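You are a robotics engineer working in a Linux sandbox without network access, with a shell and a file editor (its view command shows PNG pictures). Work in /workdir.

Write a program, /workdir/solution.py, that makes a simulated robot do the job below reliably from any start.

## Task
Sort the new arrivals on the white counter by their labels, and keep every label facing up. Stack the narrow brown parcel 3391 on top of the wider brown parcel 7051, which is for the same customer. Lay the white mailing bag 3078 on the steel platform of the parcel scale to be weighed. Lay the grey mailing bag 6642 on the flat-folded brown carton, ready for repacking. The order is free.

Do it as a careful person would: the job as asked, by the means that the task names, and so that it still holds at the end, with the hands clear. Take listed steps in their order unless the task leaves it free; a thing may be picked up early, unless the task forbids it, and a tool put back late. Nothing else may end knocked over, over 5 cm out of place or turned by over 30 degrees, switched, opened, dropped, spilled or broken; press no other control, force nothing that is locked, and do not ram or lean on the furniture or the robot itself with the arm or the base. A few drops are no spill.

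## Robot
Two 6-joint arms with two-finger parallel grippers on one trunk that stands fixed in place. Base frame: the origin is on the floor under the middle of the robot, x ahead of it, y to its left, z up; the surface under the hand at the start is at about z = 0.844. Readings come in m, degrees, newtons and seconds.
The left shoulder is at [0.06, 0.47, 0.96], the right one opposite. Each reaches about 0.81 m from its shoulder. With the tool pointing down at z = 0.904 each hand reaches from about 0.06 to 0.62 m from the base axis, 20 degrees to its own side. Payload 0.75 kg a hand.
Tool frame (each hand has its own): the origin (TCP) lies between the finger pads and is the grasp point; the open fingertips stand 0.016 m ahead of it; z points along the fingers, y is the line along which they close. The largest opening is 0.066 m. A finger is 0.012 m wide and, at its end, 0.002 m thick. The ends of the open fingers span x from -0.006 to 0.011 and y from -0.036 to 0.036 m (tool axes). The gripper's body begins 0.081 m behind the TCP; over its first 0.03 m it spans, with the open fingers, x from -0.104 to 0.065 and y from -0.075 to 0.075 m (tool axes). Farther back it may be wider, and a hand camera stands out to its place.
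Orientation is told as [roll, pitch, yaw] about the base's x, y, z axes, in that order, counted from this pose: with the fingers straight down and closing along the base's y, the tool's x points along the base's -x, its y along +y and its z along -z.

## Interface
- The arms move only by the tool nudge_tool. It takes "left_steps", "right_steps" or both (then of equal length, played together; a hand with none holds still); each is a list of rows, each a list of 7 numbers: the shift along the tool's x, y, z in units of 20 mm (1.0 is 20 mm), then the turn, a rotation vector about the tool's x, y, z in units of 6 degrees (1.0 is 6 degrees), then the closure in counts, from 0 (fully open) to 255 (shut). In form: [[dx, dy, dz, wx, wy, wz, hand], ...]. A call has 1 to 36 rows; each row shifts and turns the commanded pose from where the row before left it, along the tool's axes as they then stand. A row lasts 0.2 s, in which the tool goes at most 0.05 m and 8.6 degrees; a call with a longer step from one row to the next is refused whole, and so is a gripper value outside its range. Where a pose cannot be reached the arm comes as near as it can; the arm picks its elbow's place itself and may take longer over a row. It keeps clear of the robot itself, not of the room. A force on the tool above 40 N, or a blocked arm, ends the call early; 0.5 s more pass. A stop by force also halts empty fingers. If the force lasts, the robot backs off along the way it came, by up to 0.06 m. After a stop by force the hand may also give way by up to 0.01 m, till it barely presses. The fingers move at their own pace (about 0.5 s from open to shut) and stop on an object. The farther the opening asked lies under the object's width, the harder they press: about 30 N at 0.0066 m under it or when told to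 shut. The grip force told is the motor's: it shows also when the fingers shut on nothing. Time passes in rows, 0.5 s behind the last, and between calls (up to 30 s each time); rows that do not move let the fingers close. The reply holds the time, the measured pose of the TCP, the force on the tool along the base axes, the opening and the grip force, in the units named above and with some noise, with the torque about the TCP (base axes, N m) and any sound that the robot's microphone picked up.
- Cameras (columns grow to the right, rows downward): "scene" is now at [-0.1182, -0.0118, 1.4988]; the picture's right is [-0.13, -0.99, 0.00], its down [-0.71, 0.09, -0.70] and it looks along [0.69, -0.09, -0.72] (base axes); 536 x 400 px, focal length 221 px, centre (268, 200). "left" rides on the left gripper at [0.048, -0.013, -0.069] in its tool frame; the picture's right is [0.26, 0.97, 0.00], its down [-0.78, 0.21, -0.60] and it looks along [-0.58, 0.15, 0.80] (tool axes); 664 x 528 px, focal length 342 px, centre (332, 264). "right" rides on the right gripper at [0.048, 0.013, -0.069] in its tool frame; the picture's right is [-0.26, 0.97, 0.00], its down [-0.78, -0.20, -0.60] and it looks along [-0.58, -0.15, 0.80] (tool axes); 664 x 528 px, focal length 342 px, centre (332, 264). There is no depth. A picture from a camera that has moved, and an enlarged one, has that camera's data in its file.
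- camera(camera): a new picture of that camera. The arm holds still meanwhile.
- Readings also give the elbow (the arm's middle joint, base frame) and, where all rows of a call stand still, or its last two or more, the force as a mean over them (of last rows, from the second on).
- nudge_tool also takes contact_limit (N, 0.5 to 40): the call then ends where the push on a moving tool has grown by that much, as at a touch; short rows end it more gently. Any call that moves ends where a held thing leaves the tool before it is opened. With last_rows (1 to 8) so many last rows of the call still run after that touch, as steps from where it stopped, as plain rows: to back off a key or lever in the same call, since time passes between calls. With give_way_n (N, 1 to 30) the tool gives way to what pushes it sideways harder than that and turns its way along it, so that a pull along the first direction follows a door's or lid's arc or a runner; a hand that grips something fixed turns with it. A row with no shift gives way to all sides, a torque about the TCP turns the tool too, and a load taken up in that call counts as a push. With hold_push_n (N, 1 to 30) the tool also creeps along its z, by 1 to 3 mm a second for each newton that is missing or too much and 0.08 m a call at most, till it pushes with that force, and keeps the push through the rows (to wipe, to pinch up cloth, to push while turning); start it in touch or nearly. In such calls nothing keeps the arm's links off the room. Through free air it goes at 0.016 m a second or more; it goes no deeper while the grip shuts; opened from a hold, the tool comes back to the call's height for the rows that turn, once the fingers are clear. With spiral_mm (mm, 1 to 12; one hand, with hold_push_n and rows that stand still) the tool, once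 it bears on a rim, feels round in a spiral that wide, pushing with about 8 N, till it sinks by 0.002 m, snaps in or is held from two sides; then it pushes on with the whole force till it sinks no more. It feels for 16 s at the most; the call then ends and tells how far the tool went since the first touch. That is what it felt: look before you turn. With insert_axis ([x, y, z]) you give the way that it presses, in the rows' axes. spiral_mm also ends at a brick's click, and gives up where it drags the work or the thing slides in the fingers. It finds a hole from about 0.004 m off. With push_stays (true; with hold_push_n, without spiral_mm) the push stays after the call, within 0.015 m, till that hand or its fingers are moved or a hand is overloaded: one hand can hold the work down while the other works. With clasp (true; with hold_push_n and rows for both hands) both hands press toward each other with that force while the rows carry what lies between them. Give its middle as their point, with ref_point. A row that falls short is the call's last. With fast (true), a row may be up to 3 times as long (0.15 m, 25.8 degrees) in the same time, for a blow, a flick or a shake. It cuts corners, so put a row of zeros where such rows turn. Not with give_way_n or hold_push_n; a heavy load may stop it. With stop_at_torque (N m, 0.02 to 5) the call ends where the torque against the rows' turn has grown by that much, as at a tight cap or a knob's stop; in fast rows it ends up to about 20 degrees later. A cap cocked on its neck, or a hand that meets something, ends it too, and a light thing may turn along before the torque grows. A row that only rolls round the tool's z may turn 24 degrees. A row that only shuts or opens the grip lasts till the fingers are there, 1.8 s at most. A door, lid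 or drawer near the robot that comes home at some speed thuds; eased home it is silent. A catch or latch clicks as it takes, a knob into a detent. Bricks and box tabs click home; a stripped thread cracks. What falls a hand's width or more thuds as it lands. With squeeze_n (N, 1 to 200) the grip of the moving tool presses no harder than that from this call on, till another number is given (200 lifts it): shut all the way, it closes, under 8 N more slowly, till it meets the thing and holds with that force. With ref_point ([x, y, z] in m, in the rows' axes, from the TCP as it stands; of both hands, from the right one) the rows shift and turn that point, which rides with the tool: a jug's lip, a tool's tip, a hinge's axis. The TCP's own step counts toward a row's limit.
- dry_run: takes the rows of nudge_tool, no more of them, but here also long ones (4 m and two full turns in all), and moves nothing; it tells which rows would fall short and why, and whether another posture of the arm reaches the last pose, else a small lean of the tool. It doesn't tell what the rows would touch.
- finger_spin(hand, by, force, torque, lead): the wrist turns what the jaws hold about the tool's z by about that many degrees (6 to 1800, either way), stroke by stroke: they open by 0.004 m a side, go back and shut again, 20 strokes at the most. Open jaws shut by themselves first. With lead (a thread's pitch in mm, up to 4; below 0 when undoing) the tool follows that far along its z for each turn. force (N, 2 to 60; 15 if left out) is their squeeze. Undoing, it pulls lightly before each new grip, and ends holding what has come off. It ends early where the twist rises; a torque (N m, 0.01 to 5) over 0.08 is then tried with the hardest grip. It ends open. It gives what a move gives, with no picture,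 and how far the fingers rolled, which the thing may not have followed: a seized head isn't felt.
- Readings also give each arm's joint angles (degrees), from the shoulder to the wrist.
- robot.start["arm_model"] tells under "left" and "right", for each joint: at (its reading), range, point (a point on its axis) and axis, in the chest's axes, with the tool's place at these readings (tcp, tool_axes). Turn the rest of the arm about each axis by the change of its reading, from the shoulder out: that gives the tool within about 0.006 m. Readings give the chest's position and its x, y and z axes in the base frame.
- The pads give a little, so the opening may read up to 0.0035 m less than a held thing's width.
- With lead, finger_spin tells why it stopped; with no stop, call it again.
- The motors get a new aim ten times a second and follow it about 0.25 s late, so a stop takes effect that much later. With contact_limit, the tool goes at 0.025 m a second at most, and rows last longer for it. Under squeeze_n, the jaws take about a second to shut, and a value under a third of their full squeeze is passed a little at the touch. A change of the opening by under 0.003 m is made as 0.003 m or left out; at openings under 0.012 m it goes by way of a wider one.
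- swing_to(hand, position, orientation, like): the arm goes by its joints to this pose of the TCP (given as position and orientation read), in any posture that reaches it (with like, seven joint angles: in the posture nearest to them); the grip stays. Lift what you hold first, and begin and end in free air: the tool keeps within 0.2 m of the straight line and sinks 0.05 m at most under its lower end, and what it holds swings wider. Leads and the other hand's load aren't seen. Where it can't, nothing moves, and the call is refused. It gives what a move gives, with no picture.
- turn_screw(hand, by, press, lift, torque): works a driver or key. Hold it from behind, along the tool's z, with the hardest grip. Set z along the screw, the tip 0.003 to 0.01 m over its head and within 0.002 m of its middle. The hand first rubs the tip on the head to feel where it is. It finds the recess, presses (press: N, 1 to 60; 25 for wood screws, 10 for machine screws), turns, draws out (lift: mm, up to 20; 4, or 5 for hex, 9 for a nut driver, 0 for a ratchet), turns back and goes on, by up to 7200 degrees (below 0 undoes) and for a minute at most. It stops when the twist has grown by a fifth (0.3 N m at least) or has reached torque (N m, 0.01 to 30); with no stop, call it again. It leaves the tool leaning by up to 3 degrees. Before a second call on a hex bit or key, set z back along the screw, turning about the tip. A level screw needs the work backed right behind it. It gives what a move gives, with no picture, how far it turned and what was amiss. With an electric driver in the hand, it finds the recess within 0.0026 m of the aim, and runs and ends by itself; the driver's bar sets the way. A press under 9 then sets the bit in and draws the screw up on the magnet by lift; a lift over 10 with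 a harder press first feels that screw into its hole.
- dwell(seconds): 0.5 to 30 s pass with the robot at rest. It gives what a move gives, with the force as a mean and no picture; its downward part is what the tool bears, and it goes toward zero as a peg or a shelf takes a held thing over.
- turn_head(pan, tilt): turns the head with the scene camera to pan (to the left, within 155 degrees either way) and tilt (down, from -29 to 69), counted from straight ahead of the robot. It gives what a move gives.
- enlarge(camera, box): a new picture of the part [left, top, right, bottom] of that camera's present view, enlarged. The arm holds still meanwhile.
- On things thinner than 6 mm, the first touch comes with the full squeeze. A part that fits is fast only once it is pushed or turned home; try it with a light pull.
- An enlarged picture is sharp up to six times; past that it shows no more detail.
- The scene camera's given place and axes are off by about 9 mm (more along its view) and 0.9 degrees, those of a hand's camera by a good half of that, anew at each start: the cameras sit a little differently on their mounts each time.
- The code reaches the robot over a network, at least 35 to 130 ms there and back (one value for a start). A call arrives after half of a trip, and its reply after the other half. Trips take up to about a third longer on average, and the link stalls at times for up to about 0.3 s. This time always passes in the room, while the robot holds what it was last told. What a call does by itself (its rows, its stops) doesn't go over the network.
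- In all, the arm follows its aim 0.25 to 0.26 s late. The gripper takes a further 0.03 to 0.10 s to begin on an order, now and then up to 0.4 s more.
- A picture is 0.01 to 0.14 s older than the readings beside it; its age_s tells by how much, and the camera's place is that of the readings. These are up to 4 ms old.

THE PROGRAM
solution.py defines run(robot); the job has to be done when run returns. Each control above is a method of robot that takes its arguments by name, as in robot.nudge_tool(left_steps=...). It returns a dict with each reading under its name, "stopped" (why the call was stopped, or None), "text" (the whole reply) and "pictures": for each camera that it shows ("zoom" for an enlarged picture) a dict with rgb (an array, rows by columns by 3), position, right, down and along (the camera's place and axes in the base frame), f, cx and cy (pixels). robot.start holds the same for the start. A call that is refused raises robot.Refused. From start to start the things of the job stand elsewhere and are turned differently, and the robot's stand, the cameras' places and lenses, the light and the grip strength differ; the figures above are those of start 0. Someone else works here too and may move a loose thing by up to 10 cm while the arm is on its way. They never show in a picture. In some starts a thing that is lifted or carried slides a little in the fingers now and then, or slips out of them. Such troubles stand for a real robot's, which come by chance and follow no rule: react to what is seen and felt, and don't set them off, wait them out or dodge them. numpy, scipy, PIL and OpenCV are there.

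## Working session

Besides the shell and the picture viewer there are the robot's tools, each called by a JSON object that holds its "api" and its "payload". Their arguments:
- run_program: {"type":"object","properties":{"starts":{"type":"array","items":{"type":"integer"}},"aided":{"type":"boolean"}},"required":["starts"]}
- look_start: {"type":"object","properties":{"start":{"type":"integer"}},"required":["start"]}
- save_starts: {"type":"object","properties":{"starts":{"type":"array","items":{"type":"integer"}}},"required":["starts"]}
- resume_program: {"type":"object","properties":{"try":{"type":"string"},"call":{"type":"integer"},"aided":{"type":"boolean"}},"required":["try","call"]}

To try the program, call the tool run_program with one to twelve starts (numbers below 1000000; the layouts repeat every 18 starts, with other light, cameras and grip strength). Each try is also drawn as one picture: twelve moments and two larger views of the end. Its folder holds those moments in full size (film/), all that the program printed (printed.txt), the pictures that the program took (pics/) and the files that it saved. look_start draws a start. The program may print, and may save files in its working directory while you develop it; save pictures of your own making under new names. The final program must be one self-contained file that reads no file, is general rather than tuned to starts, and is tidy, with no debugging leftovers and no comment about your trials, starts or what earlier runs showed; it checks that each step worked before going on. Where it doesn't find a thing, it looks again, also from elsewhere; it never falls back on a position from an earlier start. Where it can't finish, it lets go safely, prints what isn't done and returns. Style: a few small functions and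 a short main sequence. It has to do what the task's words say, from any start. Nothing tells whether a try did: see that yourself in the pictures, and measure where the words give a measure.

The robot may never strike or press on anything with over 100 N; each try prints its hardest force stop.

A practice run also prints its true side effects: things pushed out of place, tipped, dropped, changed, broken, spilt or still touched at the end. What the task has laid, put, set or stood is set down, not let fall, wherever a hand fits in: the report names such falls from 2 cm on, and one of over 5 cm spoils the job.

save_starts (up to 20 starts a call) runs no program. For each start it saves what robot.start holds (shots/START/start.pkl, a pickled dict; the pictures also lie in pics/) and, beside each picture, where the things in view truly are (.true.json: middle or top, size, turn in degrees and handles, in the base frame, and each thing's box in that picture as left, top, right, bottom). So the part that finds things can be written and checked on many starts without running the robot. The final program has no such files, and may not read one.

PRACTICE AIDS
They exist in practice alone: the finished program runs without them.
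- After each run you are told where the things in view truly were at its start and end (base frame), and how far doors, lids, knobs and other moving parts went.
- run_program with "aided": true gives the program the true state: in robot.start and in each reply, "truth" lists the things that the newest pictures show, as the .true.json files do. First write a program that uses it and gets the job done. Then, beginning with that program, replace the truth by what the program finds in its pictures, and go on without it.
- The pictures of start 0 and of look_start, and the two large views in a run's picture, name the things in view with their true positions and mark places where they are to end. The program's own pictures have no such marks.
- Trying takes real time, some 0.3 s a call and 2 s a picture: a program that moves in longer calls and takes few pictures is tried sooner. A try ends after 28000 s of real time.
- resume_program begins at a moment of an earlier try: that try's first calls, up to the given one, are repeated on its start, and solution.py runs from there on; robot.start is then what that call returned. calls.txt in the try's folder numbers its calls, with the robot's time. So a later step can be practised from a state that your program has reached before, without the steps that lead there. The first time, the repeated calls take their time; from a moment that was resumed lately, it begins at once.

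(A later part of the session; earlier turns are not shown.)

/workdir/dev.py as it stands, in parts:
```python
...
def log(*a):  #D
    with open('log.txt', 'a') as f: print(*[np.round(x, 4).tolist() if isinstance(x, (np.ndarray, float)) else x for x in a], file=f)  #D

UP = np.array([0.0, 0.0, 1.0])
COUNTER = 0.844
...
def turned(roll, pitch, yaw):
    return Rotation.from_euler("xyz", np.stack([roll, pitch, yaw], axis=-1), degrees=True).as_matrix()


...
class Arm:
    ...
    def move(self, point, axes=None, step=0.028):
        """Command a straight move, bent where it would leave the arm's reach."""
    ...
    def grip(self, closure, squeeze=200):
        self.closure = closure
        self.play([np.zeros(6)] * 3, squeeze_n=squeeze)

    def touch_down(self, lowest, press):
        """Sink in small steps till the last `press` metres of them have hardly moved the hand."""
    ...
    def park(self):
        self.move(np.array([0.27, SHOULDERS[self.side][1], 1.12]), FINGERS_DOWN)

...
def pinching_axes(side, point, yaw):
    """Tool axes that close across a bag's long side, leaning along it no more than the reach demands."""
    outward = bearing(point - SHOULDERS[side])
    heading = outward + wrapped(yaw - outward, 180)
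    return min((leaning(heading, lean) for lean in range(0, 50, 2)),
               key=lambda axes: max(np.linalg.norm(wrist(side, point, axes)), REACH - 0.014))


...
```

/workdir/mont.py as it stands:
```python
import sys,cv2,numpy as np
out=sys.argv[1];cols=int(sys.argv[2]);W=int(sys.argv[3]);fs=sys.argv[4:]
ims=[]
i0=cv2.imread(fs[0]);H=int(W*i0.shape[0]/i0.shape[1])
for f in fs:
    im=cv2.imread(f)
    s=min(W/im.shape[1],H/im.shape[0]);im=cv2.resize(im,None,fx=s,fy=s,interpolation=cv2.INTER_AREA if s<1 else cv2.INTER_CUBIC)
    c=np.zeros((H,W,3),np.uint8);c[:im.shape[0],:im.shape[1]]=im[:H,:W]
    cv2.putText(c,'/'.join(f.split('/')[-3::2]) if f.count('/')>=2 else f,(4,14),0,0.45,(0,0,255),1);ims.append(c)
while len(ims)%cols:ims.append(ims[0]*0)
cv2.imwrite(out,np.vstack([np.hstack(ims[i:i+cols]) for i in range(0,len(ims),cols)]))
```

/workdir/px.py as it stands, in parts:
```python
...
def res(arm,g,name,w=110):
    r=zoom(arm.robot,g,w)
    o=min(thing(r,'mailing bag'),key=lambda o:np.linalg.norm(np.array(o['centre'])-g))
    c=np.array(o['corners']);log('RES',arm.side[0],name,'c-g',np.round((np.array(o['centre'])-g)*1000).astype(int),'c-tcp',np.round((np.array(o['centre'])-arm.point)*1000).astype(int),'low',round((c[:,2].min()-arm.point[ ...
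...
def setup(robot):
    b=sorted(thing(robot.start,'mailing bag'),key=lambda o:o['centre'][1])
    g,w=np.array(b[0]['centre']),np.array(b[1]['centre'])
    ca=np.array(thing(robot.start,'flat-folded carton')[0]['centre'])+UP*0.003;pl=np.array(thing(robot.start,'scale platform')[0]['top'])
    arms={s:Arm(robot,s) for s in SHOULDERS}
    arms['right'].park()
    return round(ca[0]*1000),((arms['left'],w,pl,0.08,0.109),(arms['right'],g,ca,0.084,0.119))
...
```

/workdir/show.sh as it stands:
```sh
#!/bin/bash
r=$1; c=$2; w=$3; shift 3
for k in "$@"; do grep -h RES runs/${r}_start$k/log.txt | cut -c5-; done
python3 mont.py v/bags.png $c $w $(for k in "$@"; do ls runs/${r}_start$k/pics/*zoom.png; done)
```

{"api": "run_program", "payload": {"starts": [1,7,12,9,10,13], "aided": true}}

```text
start 1: the program ran to its end; ended at 83 s after 56 calls; force stops 0; side effects: none; picture: runs/020_start1/film.png
truly, at the start (base frame, m): parcel middle [0.466, 0.11, 0.881], turned -46.0 degrees; parcel middle [0.679, 0.057, 0.891], turned -68.0 degrees; mailing bag middle [0.624, 0.299, 0.854]; scale platform top [0.399, 0.33, 0.888], turned -90.0 degrees; mailing bag middle [0.638, -0.232, 0.855]; flat-folded carton middle [0.396, -0.331, 0.847], turned -77.0 degrees; scale tare key middle [0.254, 0.25, 0.877], slid to -0.0 (shut 0.0, open 0.002); parcel scale middle [0.37, 0.33, 0.866], turned -90.0 degrees; scale power switch middle [0.255, 0.415, 0.879], turned to 12.0 degrees (shut -12.0, open 12.0)
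truly, at the end (base frame, m): parcel middle [0.466, 0.11, 0.881], turned -46.0 degrees; parcel middle [0.679, 0.057, 0.891], turned -68.0 degrees; mailing bag middle [0.376, 0.335, 0.912]; mailing bag middle [0.396, -0.344, 0.885]; flat-folded carton middle [0.396, -0.331, 0.847], turned -77.0 degrees; scale power switch middle [0.255, 0.415, 0.879], turned to 12.0 degrees (shut -12.0, open 12.0); parcel scale middle [0.37, 0.33, 0.866], turned -90.0 degrees; scale tare key middle [0.254, 0.25, 0.877], slid to -0.0 (shut 0.0, open 0.002)
truly, parts that move: scale tare key slides from 0 (shut) to 2 (open) mm: -0 at the start, -0 to -0 on the way, -0 at the end; scale power switch turns from -12 (shut) to 12 (open) degrees: 12 at the start, 12 to 12 on the way, 12 at the end

start 7: the program ran to its end; ended at 84 s after 55 calls; force stops 0; side effects: none; picture: runs/020_start7/film.png
truly, at the start (base frame, m): parcel middle [0.403, 0.067, 0.881], turned -96.0 degrees; parcel middle [0.655, 0.071, 0.891], turned 1.0 degrees; mailing bag middle [0.624, 0.299, 0.854]; scale platform top [0.399, 0.33, 0.888], turned -90.0 degrees; mailing bag middle [0.638, -0.232, 0.855]; flat-folded carton middle [0.392, -0.323, 0.847], turned -94.0 degrees; scale tare key middle [0.254, 0.25, 0.877], slid to -0.0 (shut 0.0, open 0.002); parcel scale middle [0.37, 0.33, 0.866], turned -90.0 degrees; scale power switch middle [0.255, 0.415, 0.879], turned to 12.0 degrees (shut -12.0, open 12.0)
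truly, at the end (base frame, m): parcel middle [0.403, 0.067, 0.881], turned -96.0 degrees; parcel middle [0.655, 0.071, 0.891], turned 1.0 degrees; mailing bag middle [0.373, 0.366, 0.916]; mailing bag middle [0.389, -0.336, 0.882]; flat-folded carton middle [0.392, -0.323, 0.847], turned -94.0 degrees; scale power switch middle [0.255, 0.415, 0.879], turned to 12.0 degrees (shut -12.0, open 12.0); parcel scale middle [0.37, 0.33, 0.866], turned -90.0 degrees; scale tare key middle [0.254, 0.25, 0.877], slid to -0.0 (shut 0.0, open 0.002)
truly, parts that move: scale tare key slides from 0 (shut) to 2 (open) mm: -0 at the start, -0 to -0 on the way, -0 at the end; scale power switch turns from -12 (shut) to 12 (open) degrees: 12 at the start, 12 to 12 on the way, 12 at the end

start 12: the program ran to its end; ended at 86 s after 52 calls; force stops 0; side effects: none; picture: runs/020_start12/film.png
truly, at the start (base frame, m): parcel middle [0.321, 0.046, 0.881], turned 17.0 degrees; parcel middle [0.575, 0.01, 0.891], turned -125.0 degrees; mailing bag middle [0.624, 0.248, 0.854]; scale platform top [0.399, 0.28, 0.888], turned -90.0 degrees; mailing bag middle [0.638, -0.282, 0.855]; flat-folded carton middle [0.412, -0.315, 0.847], turned 95.0 degrees; scale tare key middle [0.254, 0.2, 0.877], slid to -0.0 (shut 0.0, open 0.002); parcel scale middle [0.37, 0.28, 0.866], turned -90.0 degrees; scale power switch middle [0.255, 0.365, 0.879], turned to 12.0 degrees (shut -12.0, open 12.0)
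truly, at the end (base frame, m): parcel middle [0.321, 0.046, 0.881], turned 17.0 degrees; parcel middle [0.575, 0.01, 0.891], turned -125.0 degrees; mailing bag middle [0.409, 0.297, 0.914]; scale platform top [0.399, 0.28, 0.888], turned -90.0 degrees; mailing bag middle [0.429, -0.342, 0.883]; flat-folded carton middle [0.412, -0.315, 0.847], turned 95.0 degrees; scale power switch middle [0.255, 0.365, 0.879], turned to 12.0 degrees (shut -12.0, open 12.0); parcel scale middle [0.37, 0.28, 0.866], turned -90.0 degrees; scale tare key middle [0.254, 0.2, 0.877], slid to -0.0 (shut 0.0, open 0.002)
truly, parts that move: scale tare key slides from 0 (shut) to 2 (open) mm: -0 at the start, -0 to -0 on the way, -0 at the end; scale power switch turns from -12 (shut) to 12 (open) degrees: 12 at the start, 12 to 12 on the way, 12 at the end

start 9: the program ran to its end; ended at 83 s after 52 calls; force stops 0; side effects: none; picture: runs/020_start9/film.png
truly, at the start (base frame, m): parcel middle [0.395, 0.002, 0.881], turned -148.0 degrees; parcel middle [0.649, 0.04, 0.891], turned 95.0 degrees; mailing bag middle [0.624, 0.248, 0.854]; scale platform top [0.399, 0.28, 0.888], turned -90.0 degrees; mailing bag middle [0.638, -0.282, 0.855]; flat-folded carton middle [0.4, -0.317, 0.847], turned 93.0 degrees; scale tare key middle [0.254, 0.2, 0.877], slid to -0.0 (shut 0.0, open 0.002); parcel scale middle [0.37, 0.28, 0.866], turned -90.0 degrees; scale power switch middle [0.255, 0.365, 0.879], turned to 12.0 degrees (shut -12.0, open 12.0)
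truly, at the end (base frame, m): parcel middle [0.395, 0.002, 0.881], turned -148.0 degrees; parcel middle [0.649, 0.04, 0.891], turned 95.0 degrees; mailing bag middle [0.396, 0.3, 0.914]; mailing bag middle [0.399, -0.336, 0.872]; flat-folded carton middle [0.4, -0.317, 0.847], turned 93.0 degrees; scale power switch middle [0.255, 0.365, 0.879], turned to 12.0 degrees (shut -12.0, open 12.0); parcel scale middle [0.37, 0.28, 0.866], turned -90.0 degrees; scale tare key middle [0.254, 0.2, 0.877], slid to -0.0 (shut 0.0, open 0.002)
truly, parts that move: scale tare key slides from 0 (shut) to 2 (open) mm: -0 at the start, -0 to -0 on the way, -0 at the end; scale power switch turns from -12 (shut) to 12 (open) degrees: 12 at the start, 12 to 12 on the way, 12 at the end

start 10: the program ran to its end; ended at 85 s after 49 calls; force stops 0; side effects: none; picture: runs/020_start10/film.png
truly, at the start (base frame, m): parcel middle [0.322, 0.017, 0.881], turned -62.0 degrees; parcel middle [0.623, 0.003, 0.891], turned 114.0 degrees; mailing bag middle [0.624, 0.249, 0.854]; scale platform top [0.399, 0.28, 0.888], turned -90.0 degrees; mailing bag middle [0.639, -0.285, 0.855]; flat-folded carton middle [0.427, -0.333, 0.847], turned -91.0 degrees; scale tare key middle [0.254, 0.2, 0.877], slid to -0.0 (shut 0.0, open 0.002); parcel scale middle [0.37, 0.28, 0.866], turned -90.0 degrees; scale power switch middle [0.255, 0.365, 0.879], turned to 12.0 degrees (shut -12.0, open 12.0)
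truly, at the end (base frame, m): parcel middle [0.322, 0.017, 0.881], turned -62.0 degrees; parcel middle [0.623, 0.003, 0.891], turned 114.0 degrees; mailing bag middle [0.437, 0.296, 0.918]; scale platform top [0.399, 0.28, 0.888], turned -90.0 degrees; mailing bag middle [0.455, -0.392, 0.882]; flat-folded carton middle [0.427, -0.333, 0.847], turned -91.0 degrees; scale power switch middle [0.255, 0.365, 0.879], turned to 12.0 degrees (shut -12.0, open 12.0); parcel scale middle [0.37, 0.28, 0.866], turned -90.0 degrees; scale tare key middle [0.254, 0.2, 0.877], slid to -0.0 (shut 0.0, open 0.002)
truly, parts that move: scale tare key slides from 0 (shut) to 2 (open) mm: -0 at the start, -0 to -0 on the way, -0 at the end; scale power switch turns from -12 (shut) to 12 (open) degrees: 12 at the start, 12 to 12 on the way, 12 at the end

start 13: the program ran to its end; ended at 65 s after 42 calls; force stops 0; side effects: none; picture: runs/020_start13/film.png
truly, at the start (base frame, m): parcel middle [0.32, 0.077, 0.881], turned -59.0 degrees; parcel middle [0.563, 0.009, 0.891], turned -94.0 degrees; mailing bag middle [0.624, 0.248, 0.854]; scale platform top [0.399, 0.28, 0.888], turned -90.0 degrees; mailing bag middle [0.638, -0.283, 0.855]; flat-folded carton middle [0.417, -0.352, 0.847], turned -79.0 degrees; scale tare key middle [0.254, 0.2, 0.877], slid to -0.0 (shut 0.0, open 0.002); parcel scale middle [0.37, 0.28, 0.866], turned -90.0 degrees; scale power switch middle [0.255, 0.365, 0.879], turned to 12.0 degrees (shut -12.0, open 12.0)
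truly, at the end (base frame, m): parcel middle [0.32, 0.077, 0.881], turned -59.0 degrees; parcel middle [0.563, 0.009, 0.891], turned -94.0 degrees; mailing bag middle [0.655, 0.288, 0.865]; scale platform top [0.399, 0.28, 0.888], turned -90.0 degrees; mailing bag middle [0.424, -0.367, 0.879]; flat-folded carton middle [0.417, -0.352, 0.847], turned -79.0 degrees; scale power switch middle [0.255, 0.365, 0.879], turned to 12.0 degrees (shut -12.0, open 12.0); parcel scale middle [0.37, 0.28, 0.866], turned -90.0 degrees; scale tare key middle [0.254, 0.2, 0.877], slid to -0.0 (shut 0.0, open 0.002)
truly, parts that move: scale tare key slides from 0 (shut) to 2 (open) mm: -0 at the start, -0 to -0 on the way, -0 at the end; scale power switch turns from -12 (shut) to 12 (open) degrees: 12 at the start, 12 to 12 on the way, 12 at the end
```

```bash
cd /workdir && ./show.sh 020 8 240 1 7 12 9 10 13
```

```text
l 50 lean 8 carried c-g [-3, 0, 70] c-tcp [-1, -34, -44] low -139 top 130 area 0.0148 gap 0.0029
l 50 laid c-g [-23, 5, 24] c-tcp [106, -137, -201] low -207 top 64 area 0.0214 gap 0.0658
r 50 lean 42 carried c-g [9, 0, 67] c-tcp [9, 42, -46] low -150 top 125 area 0.0186 gap 0.0027
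r 50 laid c-g [0, -13, 35] c-tcp [137, 128, -205] low -238 top 104 area 0.0219 gap 0.066
l 65 lean 4 carried c-g [7, 9, 66] c-tcp [8, -38, -48] low -141 top 119 area 0.0163 gap 0.0033
l 65 laid c-g [-26, 36, 28] c-tcp [101, -105, -197] low -225 top 68 area 0.0208 gap 0.0655
r 65 lean 40 carried c-g [11, -7, 59] c-tcp [9, 48, -54] low -151 top 121 area 0.019 gap 0.0035
r 65 laid c-g [-3, -13, 32] c-tcp [118, 135, -231] low -262 top 81 area 0.026 gap 0.066
l 80 lean 12 carried c-g [14, 13, 56] c-tcp [14, -51, -58] low -155 top 127 area 0.0171 gap 0.0039
l 80 laid c-g [10, 17, 26] c-tcp [138, -174, -200] low -224 top 64 area 0.0229 gap 0.066
r 80 lean 32 carried c-g [18, -26, 34] c-tcp [19, 43, -76] low -179 top 119 area 0.0182 gap 0.0034
r 80 laid c-g [17, -27, 33] c-tcp [155, 129, -229] low -254 top 84 area 0.0243 gap 0.066
l 50 b35 lean 20 carried c-g [13, -4, 65] c-tcp [14, -40, -46] low -128 top 129 area 0.015 gap 0.0007
l 50 b35 laid c-g [-3, 20, 26] c-tcp [125, -170, -198] low -211 top 70 area 0.0209 gap 0.066
r 50 b35 lean 34 carried c-g [14, 3, 82] c-tcp [14, 43, -30] low -90 top 138 area 0.0207 gap 0.0031
r 50 b35 laid c-g [-1, -19, 22] c-tcp [128, 136, -240] low -259 top 56 area 0.0277 gap 0.0656
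l 65 b35 lean 16 carried c-g [15, 10, 39] c-tcp [15, -42, -76] low -179 top 141 area 0.0127 gap 0.0008
l 65 b35 laid c-g [38, 16, 30] c-tcp [165, -176, -195] low -210 top 78 area 0.0218 gap 0.066
r 65 b35 lean 36 carried c-g [31, -41, 14] c-tcp [31, 13, -97] low -163 top 102 area 0.0145 gap 0.0014
r 65 b35 laid c-g [28, -59, 32] c-tcp [183, 80, -233] low -244 top 89 area 0.017 gap 0.0658
stopped in row 6 (left hand): the held thing left the tool; the commanded pose is now the measured one
r 80 b35 lean 32 carried c-g [22, 1, 59] c-tcp [19, 66, -49] low -149 top 133 area 0.0191 gap 0.0034
r 80 b35 laid c-g [7, -15, 29] c-tcp [149, 102, -231] low -245 top 66 area 0.0295 gap 0.0659
```

View /workdir/v/bags.png

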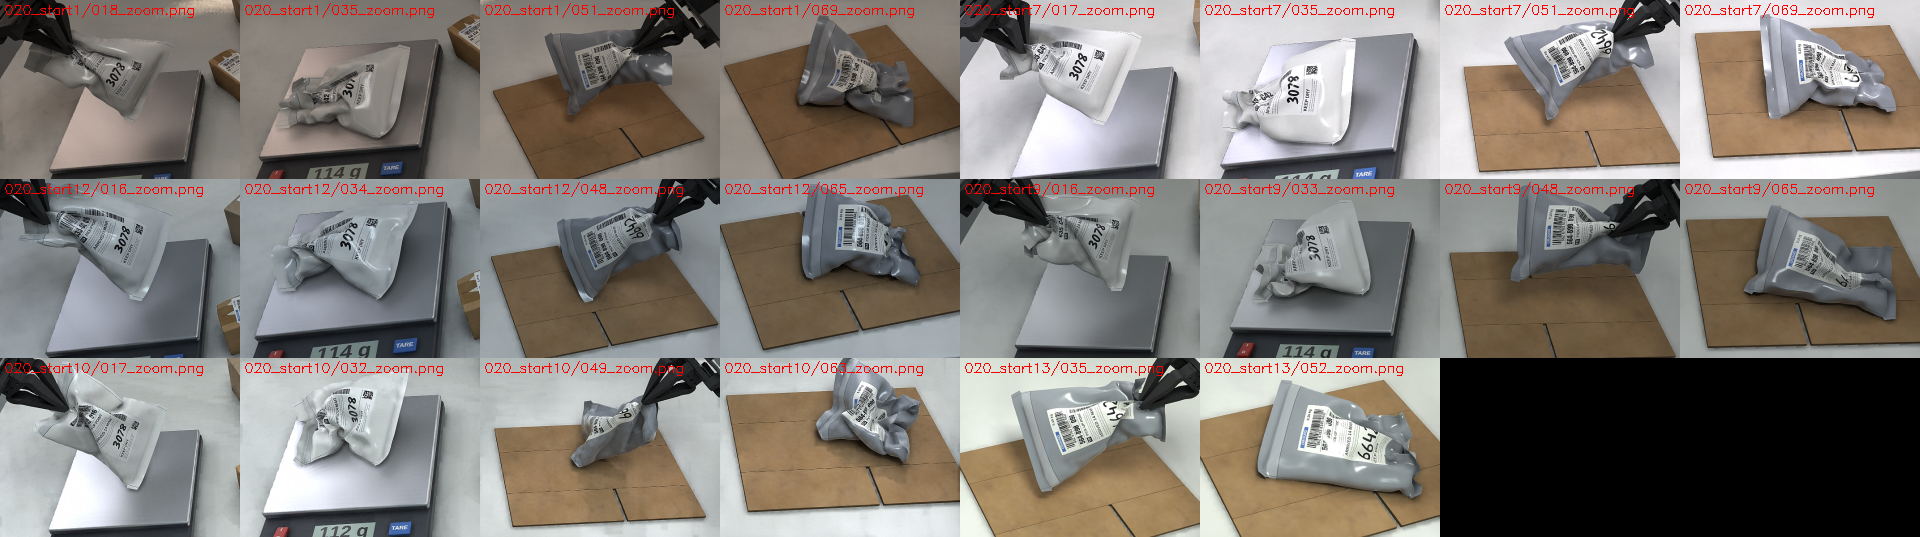

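```bash
cd /workdir && cat > p13.py <<'EOF'
def pinch(arm,c,g,dy,sweep,press,deep,name):
    s=1 if arm.side=='left' else -1
    off=np.array([-0.005,s*dy,0])
    e=np.array([c[0],c[1],0.86])+off
    R=pinching_axes(arm.side,e+0.01*UP,90)
    lean=round(np.degrees(np.arccos(-R[2,2])))
    tip=R[:,2]*0.016*[1,1,0];e=e-tip
    arm.closure=0
    arm.move(e+0.12*UP,R);arm.move(e+0.05*UP,step=0.015);arm.move(e+0.008*UP,step=0.01);arm.touch_down(COUNTER-0.012,deep)
    arm.grip(255)
    arm.move(e+0.05*UP-s*0.008*Y,step=0.012)
    arm.move(np.array([e[0],e[1]-s*0.04,g[2]+0.2]),turned(0,-25,0)@R,step=0.015)
    f=g+off-tip-s*0.008*Y
    arm.move(f+0.17*UP-s*sweep*Y,R,step=0.02);res(arm,g+0.07*UP,name+f' lean {lean} carried',130)
    for h in (0.13,0.1,0.065,0.03):
        arm.move(f+h*UP-s*sweep*(h/0.13)**2*Y,step=0.012)
    arm.touch_down(g[2]-0.02,press)
    arm.grip(0)
    arm.move(arm.aim+0.1*UP);arm.park();res(arm,g,name+' laid')
def run(robot):
    k,jobs=setup(robot)
    for arm,c,t,half,hl in jobs:
      try:
        if k==396:pinch(arm,c,t,0.05,0.05,0.008,0.008,'s50 p8')
        if k==392:pinch(arm,c,t,0.05,0.05,0.012,0.008,'s50 p12')
        if k==412:pinch(arm,c,t,0.05,0.03,0.008,0.008,'s30 p8')
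        if k==400:pinch(arm,c,t,0.05,0.07,0.008,0.012,'s70 p8')
        if k==427:pinch(arm,c,t,0.05,0.05,0.008,0.012,'s50 p8')
        if k==417:pinch(arm,c,t,0.05,0.05,0.012,0.012,'s50 p12')
      except Setback as w:
        log('RES',w);arm.grip(0);arm.move(arm.aim+0.1*UP);arm.park()
EOF
cat dev.py px.py p13.py > solution.py
```

```text
(no output)
```

{"api": "run_program", "payload": {"starts": [1,7,12,9,10,13], "aided": true}}

```text
start 1: the program ran to its end; ended at 84 s after 54 calls; force stops 0; side effects: none; picture: runs/021_start1/film.png
truly, at the start (base frame, m): parcel middle [0.466, 0.11, 0.881], turned -46.0 degrees; parcel middle [0.679, 0.057, 0.891], turned -68.0 degrees; mailing bag middle [0.624, 0.299, 0.854]; scale platform top [0.399, 0.33, 0.888], turned -90.0 degrees; mailing bag middle [0.638, -0.232, 0.855]; flat-folded carton middle [0.396, -0.331, 0.847], turned -77.0 degrees; scale tare key middle [0.254, 0.25, 0.877], slid to -0.0 (shut 0.0, open 0.002); parcel scale middle [0.37, 0.33, 0.866], turned -90.0 degrees; scale power switch middle [0.255, 0.415, 0.879], turned to 12.0 degrees (shut -12.0, open 12.0)
truly, at the end (base frame, m): parcel middle [0.466, 0.11, 0.881], turned -46.0 degrees; parcel middle [0.679, 0.057, 0.891], turned -68.0 degrees; mailing bag middle [0.404, 0.334, 0.908]; scale platform top [0.399, 0.33, 0.888], turned -90.0 degrees; mailing bag middle [0.394, -0.329, 0.875]; flat-folded carton middle [0.396, -0.331, 0.847], turned -77.0 degrees; scale power switch middle [0.255, 0.415, 0.879], turned to 12.0 degrees (shut -12.0, open 12.0); parcel scale middle [0.37, 0.33, 0.866], turned -90.0 degrees; scale tare key middle [0.254, 0.25, 0.877], slid to -0.0 (shut 0.0, open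 0.002)
truly, parts that move: scale tare key slides from 0 (shut) to 2 (open) mm: -0 at the start, -0 to -0 on the way, -0 at the end; scale power switch turns from -12 (shut) to 12 (open) degrees: 12 at the start, 12 to 12 on the way, 12 at the end

start 7: the program ran to its end; ended at 86 s after 55 calls; force stops 0; side effects: none; picture: runs/021_start7/film.png
truly, at the start (base frame, m): parcel middle [0.403, 0.067, 0.881], turned -96.0 degrees; parcel middle [0.655, 0.071, 0.891], turned 1.0 degrees; mailing bag middle [0.624, 0.299, 0.854]; scale platform top [0.399, 0.33, 0.888], turned -90.0 degrees; mailing bag middle [0.638, -0.232, 0.855]; flat-folded carton middle [0.392, -0.323, 0.847], turned -94.0 degrees; scale tare key middle [0.254, 0.25, 0.877], slid to -0.0 (shut 0.0, open 0.002); parcel scale middle [0.37, 0.33, 0.866], turned -90.0 degrees; scale power switch middle [0.255, 0.415, 0.879], turned to 12.0 degrees (shut -12.0, open 12.0)
truly, at the end (base frame, m): parcel middle [0.403, 0.067, 0.881], turned -96.0 degrees; parcel middle [0.655, 0.071, 0.891], turned 1.0 degrees; mailing bag middle [0.379, 0.338, 0.912]; mailing bag middle [0.395, -0.315, 0.882]; flat-folded carton middle [0.392, -0.323, 0.847], turned -94.0 degrees; scale power switch middle [0.255, 0.415, 0.879], turned to 12.0 degrees (shut -12.0, open 12.0); parcel scale middle [0.37, 0.33, 0.866], turned -90.0 degrees; scale tare key middle [0.254, 0.25, 0.877], slid to -0.0 (shut 0.0, open 0.002)
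truly, parts that move: scale tare key slides from 0 (shut) to 2 (open) mm: -0 at the start, -0 to -0 on the way, -0 at the end; scale power switch turns from -12 (shut) to 12 (open) degrees: 12 at the start, 12 to 12 on the way, 12 at the end

start 12: the program ran to its end; ended at 78 s after 48 calls; force stops 0; side effects: none; picture: runs/021_start12/film.png
truly, at the start (base frame, m): parcel middle [0.321, 0.046, 0.881], turned 17.0 degrees; parcel middle [0.575, 0.01, 0.891], turned -125.0 degrees; mailing bag middle [0.624, 0.248, 0.854]; scale platform top [0.399, 0.28, 0.888], turned -90.0 degrees; mailing bag middle [0.638, -0.282, 0.855]; flat-folded carton middle [0.412, -0.315, 0.847], turned 95.0 degrees; scale tare key middle [0.254, 0.2, 0.877], slid to -0.0 (shut 0.0, open 0.002); parcel scale middle [0.37, 0.28, 0.866], turned -90.0 degrees; scale power switch middle [0.255, 0.365, 0.879], turned to 12.0 degrees (shut -12.0, open 12.0)
truly, at the end (base frame, m): parcel middle [0.321, 0.046, 0.881], turned 17.0 degrees; parcel middle [0.575, 0.01, 0.891], turned -125.0 degrees; mailing bag middle [0.405, 0.283, 0.913]; scale platform top [0.399, 0.28, 0.888], turned -90.0 degrees; mailing bag middle [0.394, -0.318, 0.887]; flat-folded carton middle [0.412, -0.315, 0.847], turned 95.0 degrees; scale power switch middle [0.255, 0.365, 0.879], turned to 12.0 degrees (shut -12.0, open 12.0); parcel scale middle [0.37, 0.28, 0.866], turned -90.0 degrees; scale tare key middle [0.254, 0.2, 0.877], slid to -0.0 (shut 0.0, open 0.002)
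truly, parts that move: scale tare key slides from 0 (shut) to 2 (open) mm: -0 at the start, -0 to -0 on the way, -0 at the end; scale power switch turns from -12 (shut) to 12 (open) degrees: 12 at the start, 12 to 12 on the way, 12 at the end

start 9: the program ran to its end; ended at 88 s after 51 calls; force stops 0; side effects: none; picture: runs/021_start9/film.png
truly, at the start (base frame, m): parcel middle [0.395, 0.002, 0.881], turned -148.0 degrees; parcel middle [0.649, 0.04, 0.891], turned 95.0 degrees; mailing bag middle [0.624, 0.248, 0.854]; scale platform top [0.399, 0.28, 0.888], turned -90.0 degrees; mailing bag middle [0.638, -0.282, 0.855]; flat-folded carton middle [0.4, -0.317, 0.847], turned 93.0 degrees; scale tare key middle [0.254, 0.2, 0.877], slid to -0.0 (shut 0.0, open 0.002); parcel scale middle [0.37, 0.28, 0.866], turned -90.0 degrees; scale power switch middle [0.255, 0.365, 0.879], turned to 12.0 degrees (shut -12.0, open 12.0)
truly, at the end (base frame, m): parcel middle [0.395, 0.002, 0.881], turned -148.0 degrees; parcel middle [0.649, 0.04, 0.891], turned 95.0 degrees; mailing bag middle [0.409, 0.259, 0.926]; mailing bag middle [0.433, -0.311, 0.877]; flat-folded carton middle [0.4, -0.317, 0.847], turned 93.0 degrees; scale power switch middle [0.255, 0.365, 0.879], turned to 12.0 degrees (shut -12.0, open 12.0); parcel scale middle [0.37, 0.28, 0.866], turned -90.0 degrees; scale tare key middle [0.254, 0.2, 0.877], slid to -0.0 (shut 0.0, open 0.002)
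truly, parts that move: scale tare key slides from 0 (shut) to 2 (open) mm: -0 at the start, -0 to -0 on the way, -0 at the end; scale power switch turns from -12 (shut) to 12 (open) degrees: 12 at the start, 12 to 12 on the way, 12 at the end

start 10: the program ran to its end; ended at 86 s after 50 calls; force stops 0; side effects: none; picture: runs/021_start10/film.png
truly, at the start (base frame, m): parcel middle [0.322, 0.017, 0.881], turned -62.0 degrees; parcel middle [0.623, 0.003, 0.891], turned 114.0 degrees; mailing bag middle [0.624, 0.249, 0.854]; scale platform top [0.399, 0.28, 0.888], turned -90.0 degrees; mailing bag middle [0.639, -0.285, 0.855]; flat-folded carton middle [0.427, -0.333, 0.847], turned -91.0 degrees; scale tare key middle [0.254, 0.2, 0.877], slid to -0.0 (shut 0.0, open 0.002); parcel scale middle [0.37, 0.28, 0.866], turned -90.0 degrees; scale power switch middle [0.255, 0.365, 0.879], turned to 12.0 degrees (shut -12.0, open 12.0)
truly, at the end (base frame, m): parcel middle [0.322, 0.017, 0.881], turned -62.0 degrees; parcel middle [0.623, 0.003, 0.891], turned 114.0 degrees; mailing bag middle [0.405, 0.286, 0.919]; scale platform top [0.399, 0.28, 0.888], turned -90.0 degrees; mailing bag middle [0.412, -0.332, 0.882]; flat-folded carton middle [0.427, -0.333, 0.847], turned -91.0 degrees; scale power switch middle [0.255, 0.365, 0.879], turned to 12.0 degrees (shut -12.0, open 12.0); parcel scale middle [0.37, 0.28, 0.866], turned -90.0 degrees; scale tare key middle [0.254, 0.2, 0.877], slid to -0.0 (shut 0.0, open 0.002)
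truly, parts that move: scale tare key slides from 0 (shut) to 2 (open) mm: -0 at the start, -0 to -0 on the way, -0 at the end; scale power switch turns from -12 (shut) to 12 (open) degrees: 12 at the start, 12 to 12 on the way, 12 at the end

start 13: the program ran to its end; ended at 90 s after 62 calls; force stops 0; side effects: none; picture: runs/021_start13/film.png
truly, at the start (base frame, m): parcel middle [0.32, 0.077, 0.881], turned -59.0 degrees; parcel middle [0.563, 0.009, 0.891], turned -94.0 degrees; mailing bag middle [0.624, 0.248, 0.854]; scale platform top [0.399, 0.28, 0.888], turned -90.0 degrees; mailing bag middle [0.638, -0.283, 0.855]; flat-folded carton middle [0.417, -0.352, 0.847], turned -79.0 degrees; scale tare key middle [0.254, 0.2, 0.877], slid to -0.0 (shut 0.0, open 0.002); parcel scale middle [0.37, 0.28, 0.866], turned -90.0 degrees; scale power switch middle [0.255, 0.365, 0.879], turned to 12.0 degrees (shut -12.0, open 12.0)
truly, at the end (base frame, m): parcel middle [0.32, 0.077, 0.881], turned -59.0 degrees; parcel middle [0.563, 0.009, 0.891], turned -94.0 degrees; mailing bag middle [0.415, 0.279, 0.913]; scale platform top [0.399, 0.28, 0.888], turned -90.0 degrees; mailing bag middle [0.399, -0.361, 0.885]; flat-folded carton middle [0.417, -0.352, 0.847], turned -79.0 degrees; scale power switch middle [0.255, 0.365, 0.879], turned to 12.0 degrees (shut -12.0, open 12.0); parcel scale middle [0.37, 0.28, 0.866], turned -90.0 degrees; scale tare key middle [0.254, 0.2, 0.877], slid to -0.0 (shut 0.0, open 0.002)
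truly, parts that move: scale tare key slides from 0 (shut) to 2 (open) mm: -0 at the start, -0 to -0 on the way, -0 at the end; scale power switch turns from -12 (shut) to 12 (open) degrees: 12 at the start, 12 to 12 on the way, 12 at the end
```

```bash
cd /workdir && ./show.sh 021 8 240 1 7 12 9 10 13
```

```text
l s50 p8 lean 4 carried c-g [19, -27, 44] c-tcp [20, -20, -49] low -137 top 96 area 0.0172 gap 0.0019
l s50 p8 laid c-g [5, 4, 20] c-tcp [135, -136, -204] low -209 top 54 area 0.0216 gap 0.066
r s50 p8 lean 40 carried c-g [-2, 40, 52] c-tcp [-1, 41, -42] low -112 top 98 area 0.0193 gap 0.0033
r s50 p8 laid c-g [-2, 2, 25] c-tcp [136, 143, -213] low -237 top 57 area 0.0274 gap 0.066
l s50 p12 lean 4 carried c-g [10, -40, 59] c-tcp [8, -33, -34] low -108 top 107 area 0.0172 gap 0.0029
l s50 p12 laid c-g [-20, 8, 24] c-tcp [108, -131, -200] low -212 top 61 area 0.0192 gap 0.0659
r s50 p12 lean 40 carried c-g [21, 26, 34] c-tcp [22, 29, -59] low -162 top 108 area 0.0161 gap 0.003
r s50 p12 laid c-g [3, 8, 32] c-tcp [125, 156, -231] low -262 top 86 area 0.0227 gap 0.0659
l s30 p8 lean 18 carried c-g [14, -11, 47] c-tcp [14, -29, -45] low -141 top 99 area 0.0144 gap 0.0031
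l s30 p8 laid c-g [6, 3, 25] c-tcp [134, -186, -202] low -219 top 69 area 0.0246 gap 0.0655
r s30 p8 lean 32 carried c-g [6, 23, 54] c-tcp [7, 42, -37] low -113 top 101 area 0.0206 gap 0.0036
r s30 p8 laid c-g [-18, -3, 37] c-tcp [121, 153, -226] low -262 top 98 area 0.0251 gap 0.066
l s70 p8 lean 18 carried c-g [-4, -59, 43] c-tcp [-4, -37, -48] low -137 top 102 area 0.0166 gap 0.0061
l s70 p8 laid c-g [10, -21, 38] c-tcp [138, -212, -186] low -202 top 88 area 0.0186 gap 0.066
r s70 p8 lean 32 carried c-g [23, 54, 39] c-tcp [23, 37, -53] low -113 top 131 area 0.0204 gap 0.0014
r s70 p8 laid c-g [33, 6, 27] c-tcp [161, 160, -237] low -251 top 74 area 0.0234 gap 0.0656
l s50 p8 lean 16 carried c-g [25, -28, 39] c-tcp [23, -28, -55] low -122 top 146 area 0.0039 gap 0.0001
l s50 p8 laid c-g [6, 6, 31] c-tcp [134, -186, -196] low -209 top 70 area 0.0216 gap 0.0658
r s50 p8 lean 34 carried c-g [12, 34, 33] c-tcp [13, 34, -57] low -159 top 100 area 0.0193 gap 0.0041
r s50 p8 laid c-g [-15, 1, 32] c-tcp [142, 138, -231] low -262 top 74 area 0.0235 gap 0.066
l s50 p12 lean 18 carried c-g [4, -42, 58] c-tcp [3, -40, -35] low -133 top 123 area 0.0155 gap 0.0032
l s50 p12 laid c-g [16, -1, 25] c-tcp [144, -190, -199] low -220 top 68 area 0.0208 gap 0.0659
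r s50 p12 lean 32 carried c-g [3, 39, 41] c-tcp [3, 39, -50] low -155 top 103 area 0.0181 gap 0.0024
r s50 p12 laid c-g [-18, -9, 35] c-tcp [127, 111, -228] low -254 top 117 area 0.0194 gap 0.0659
```

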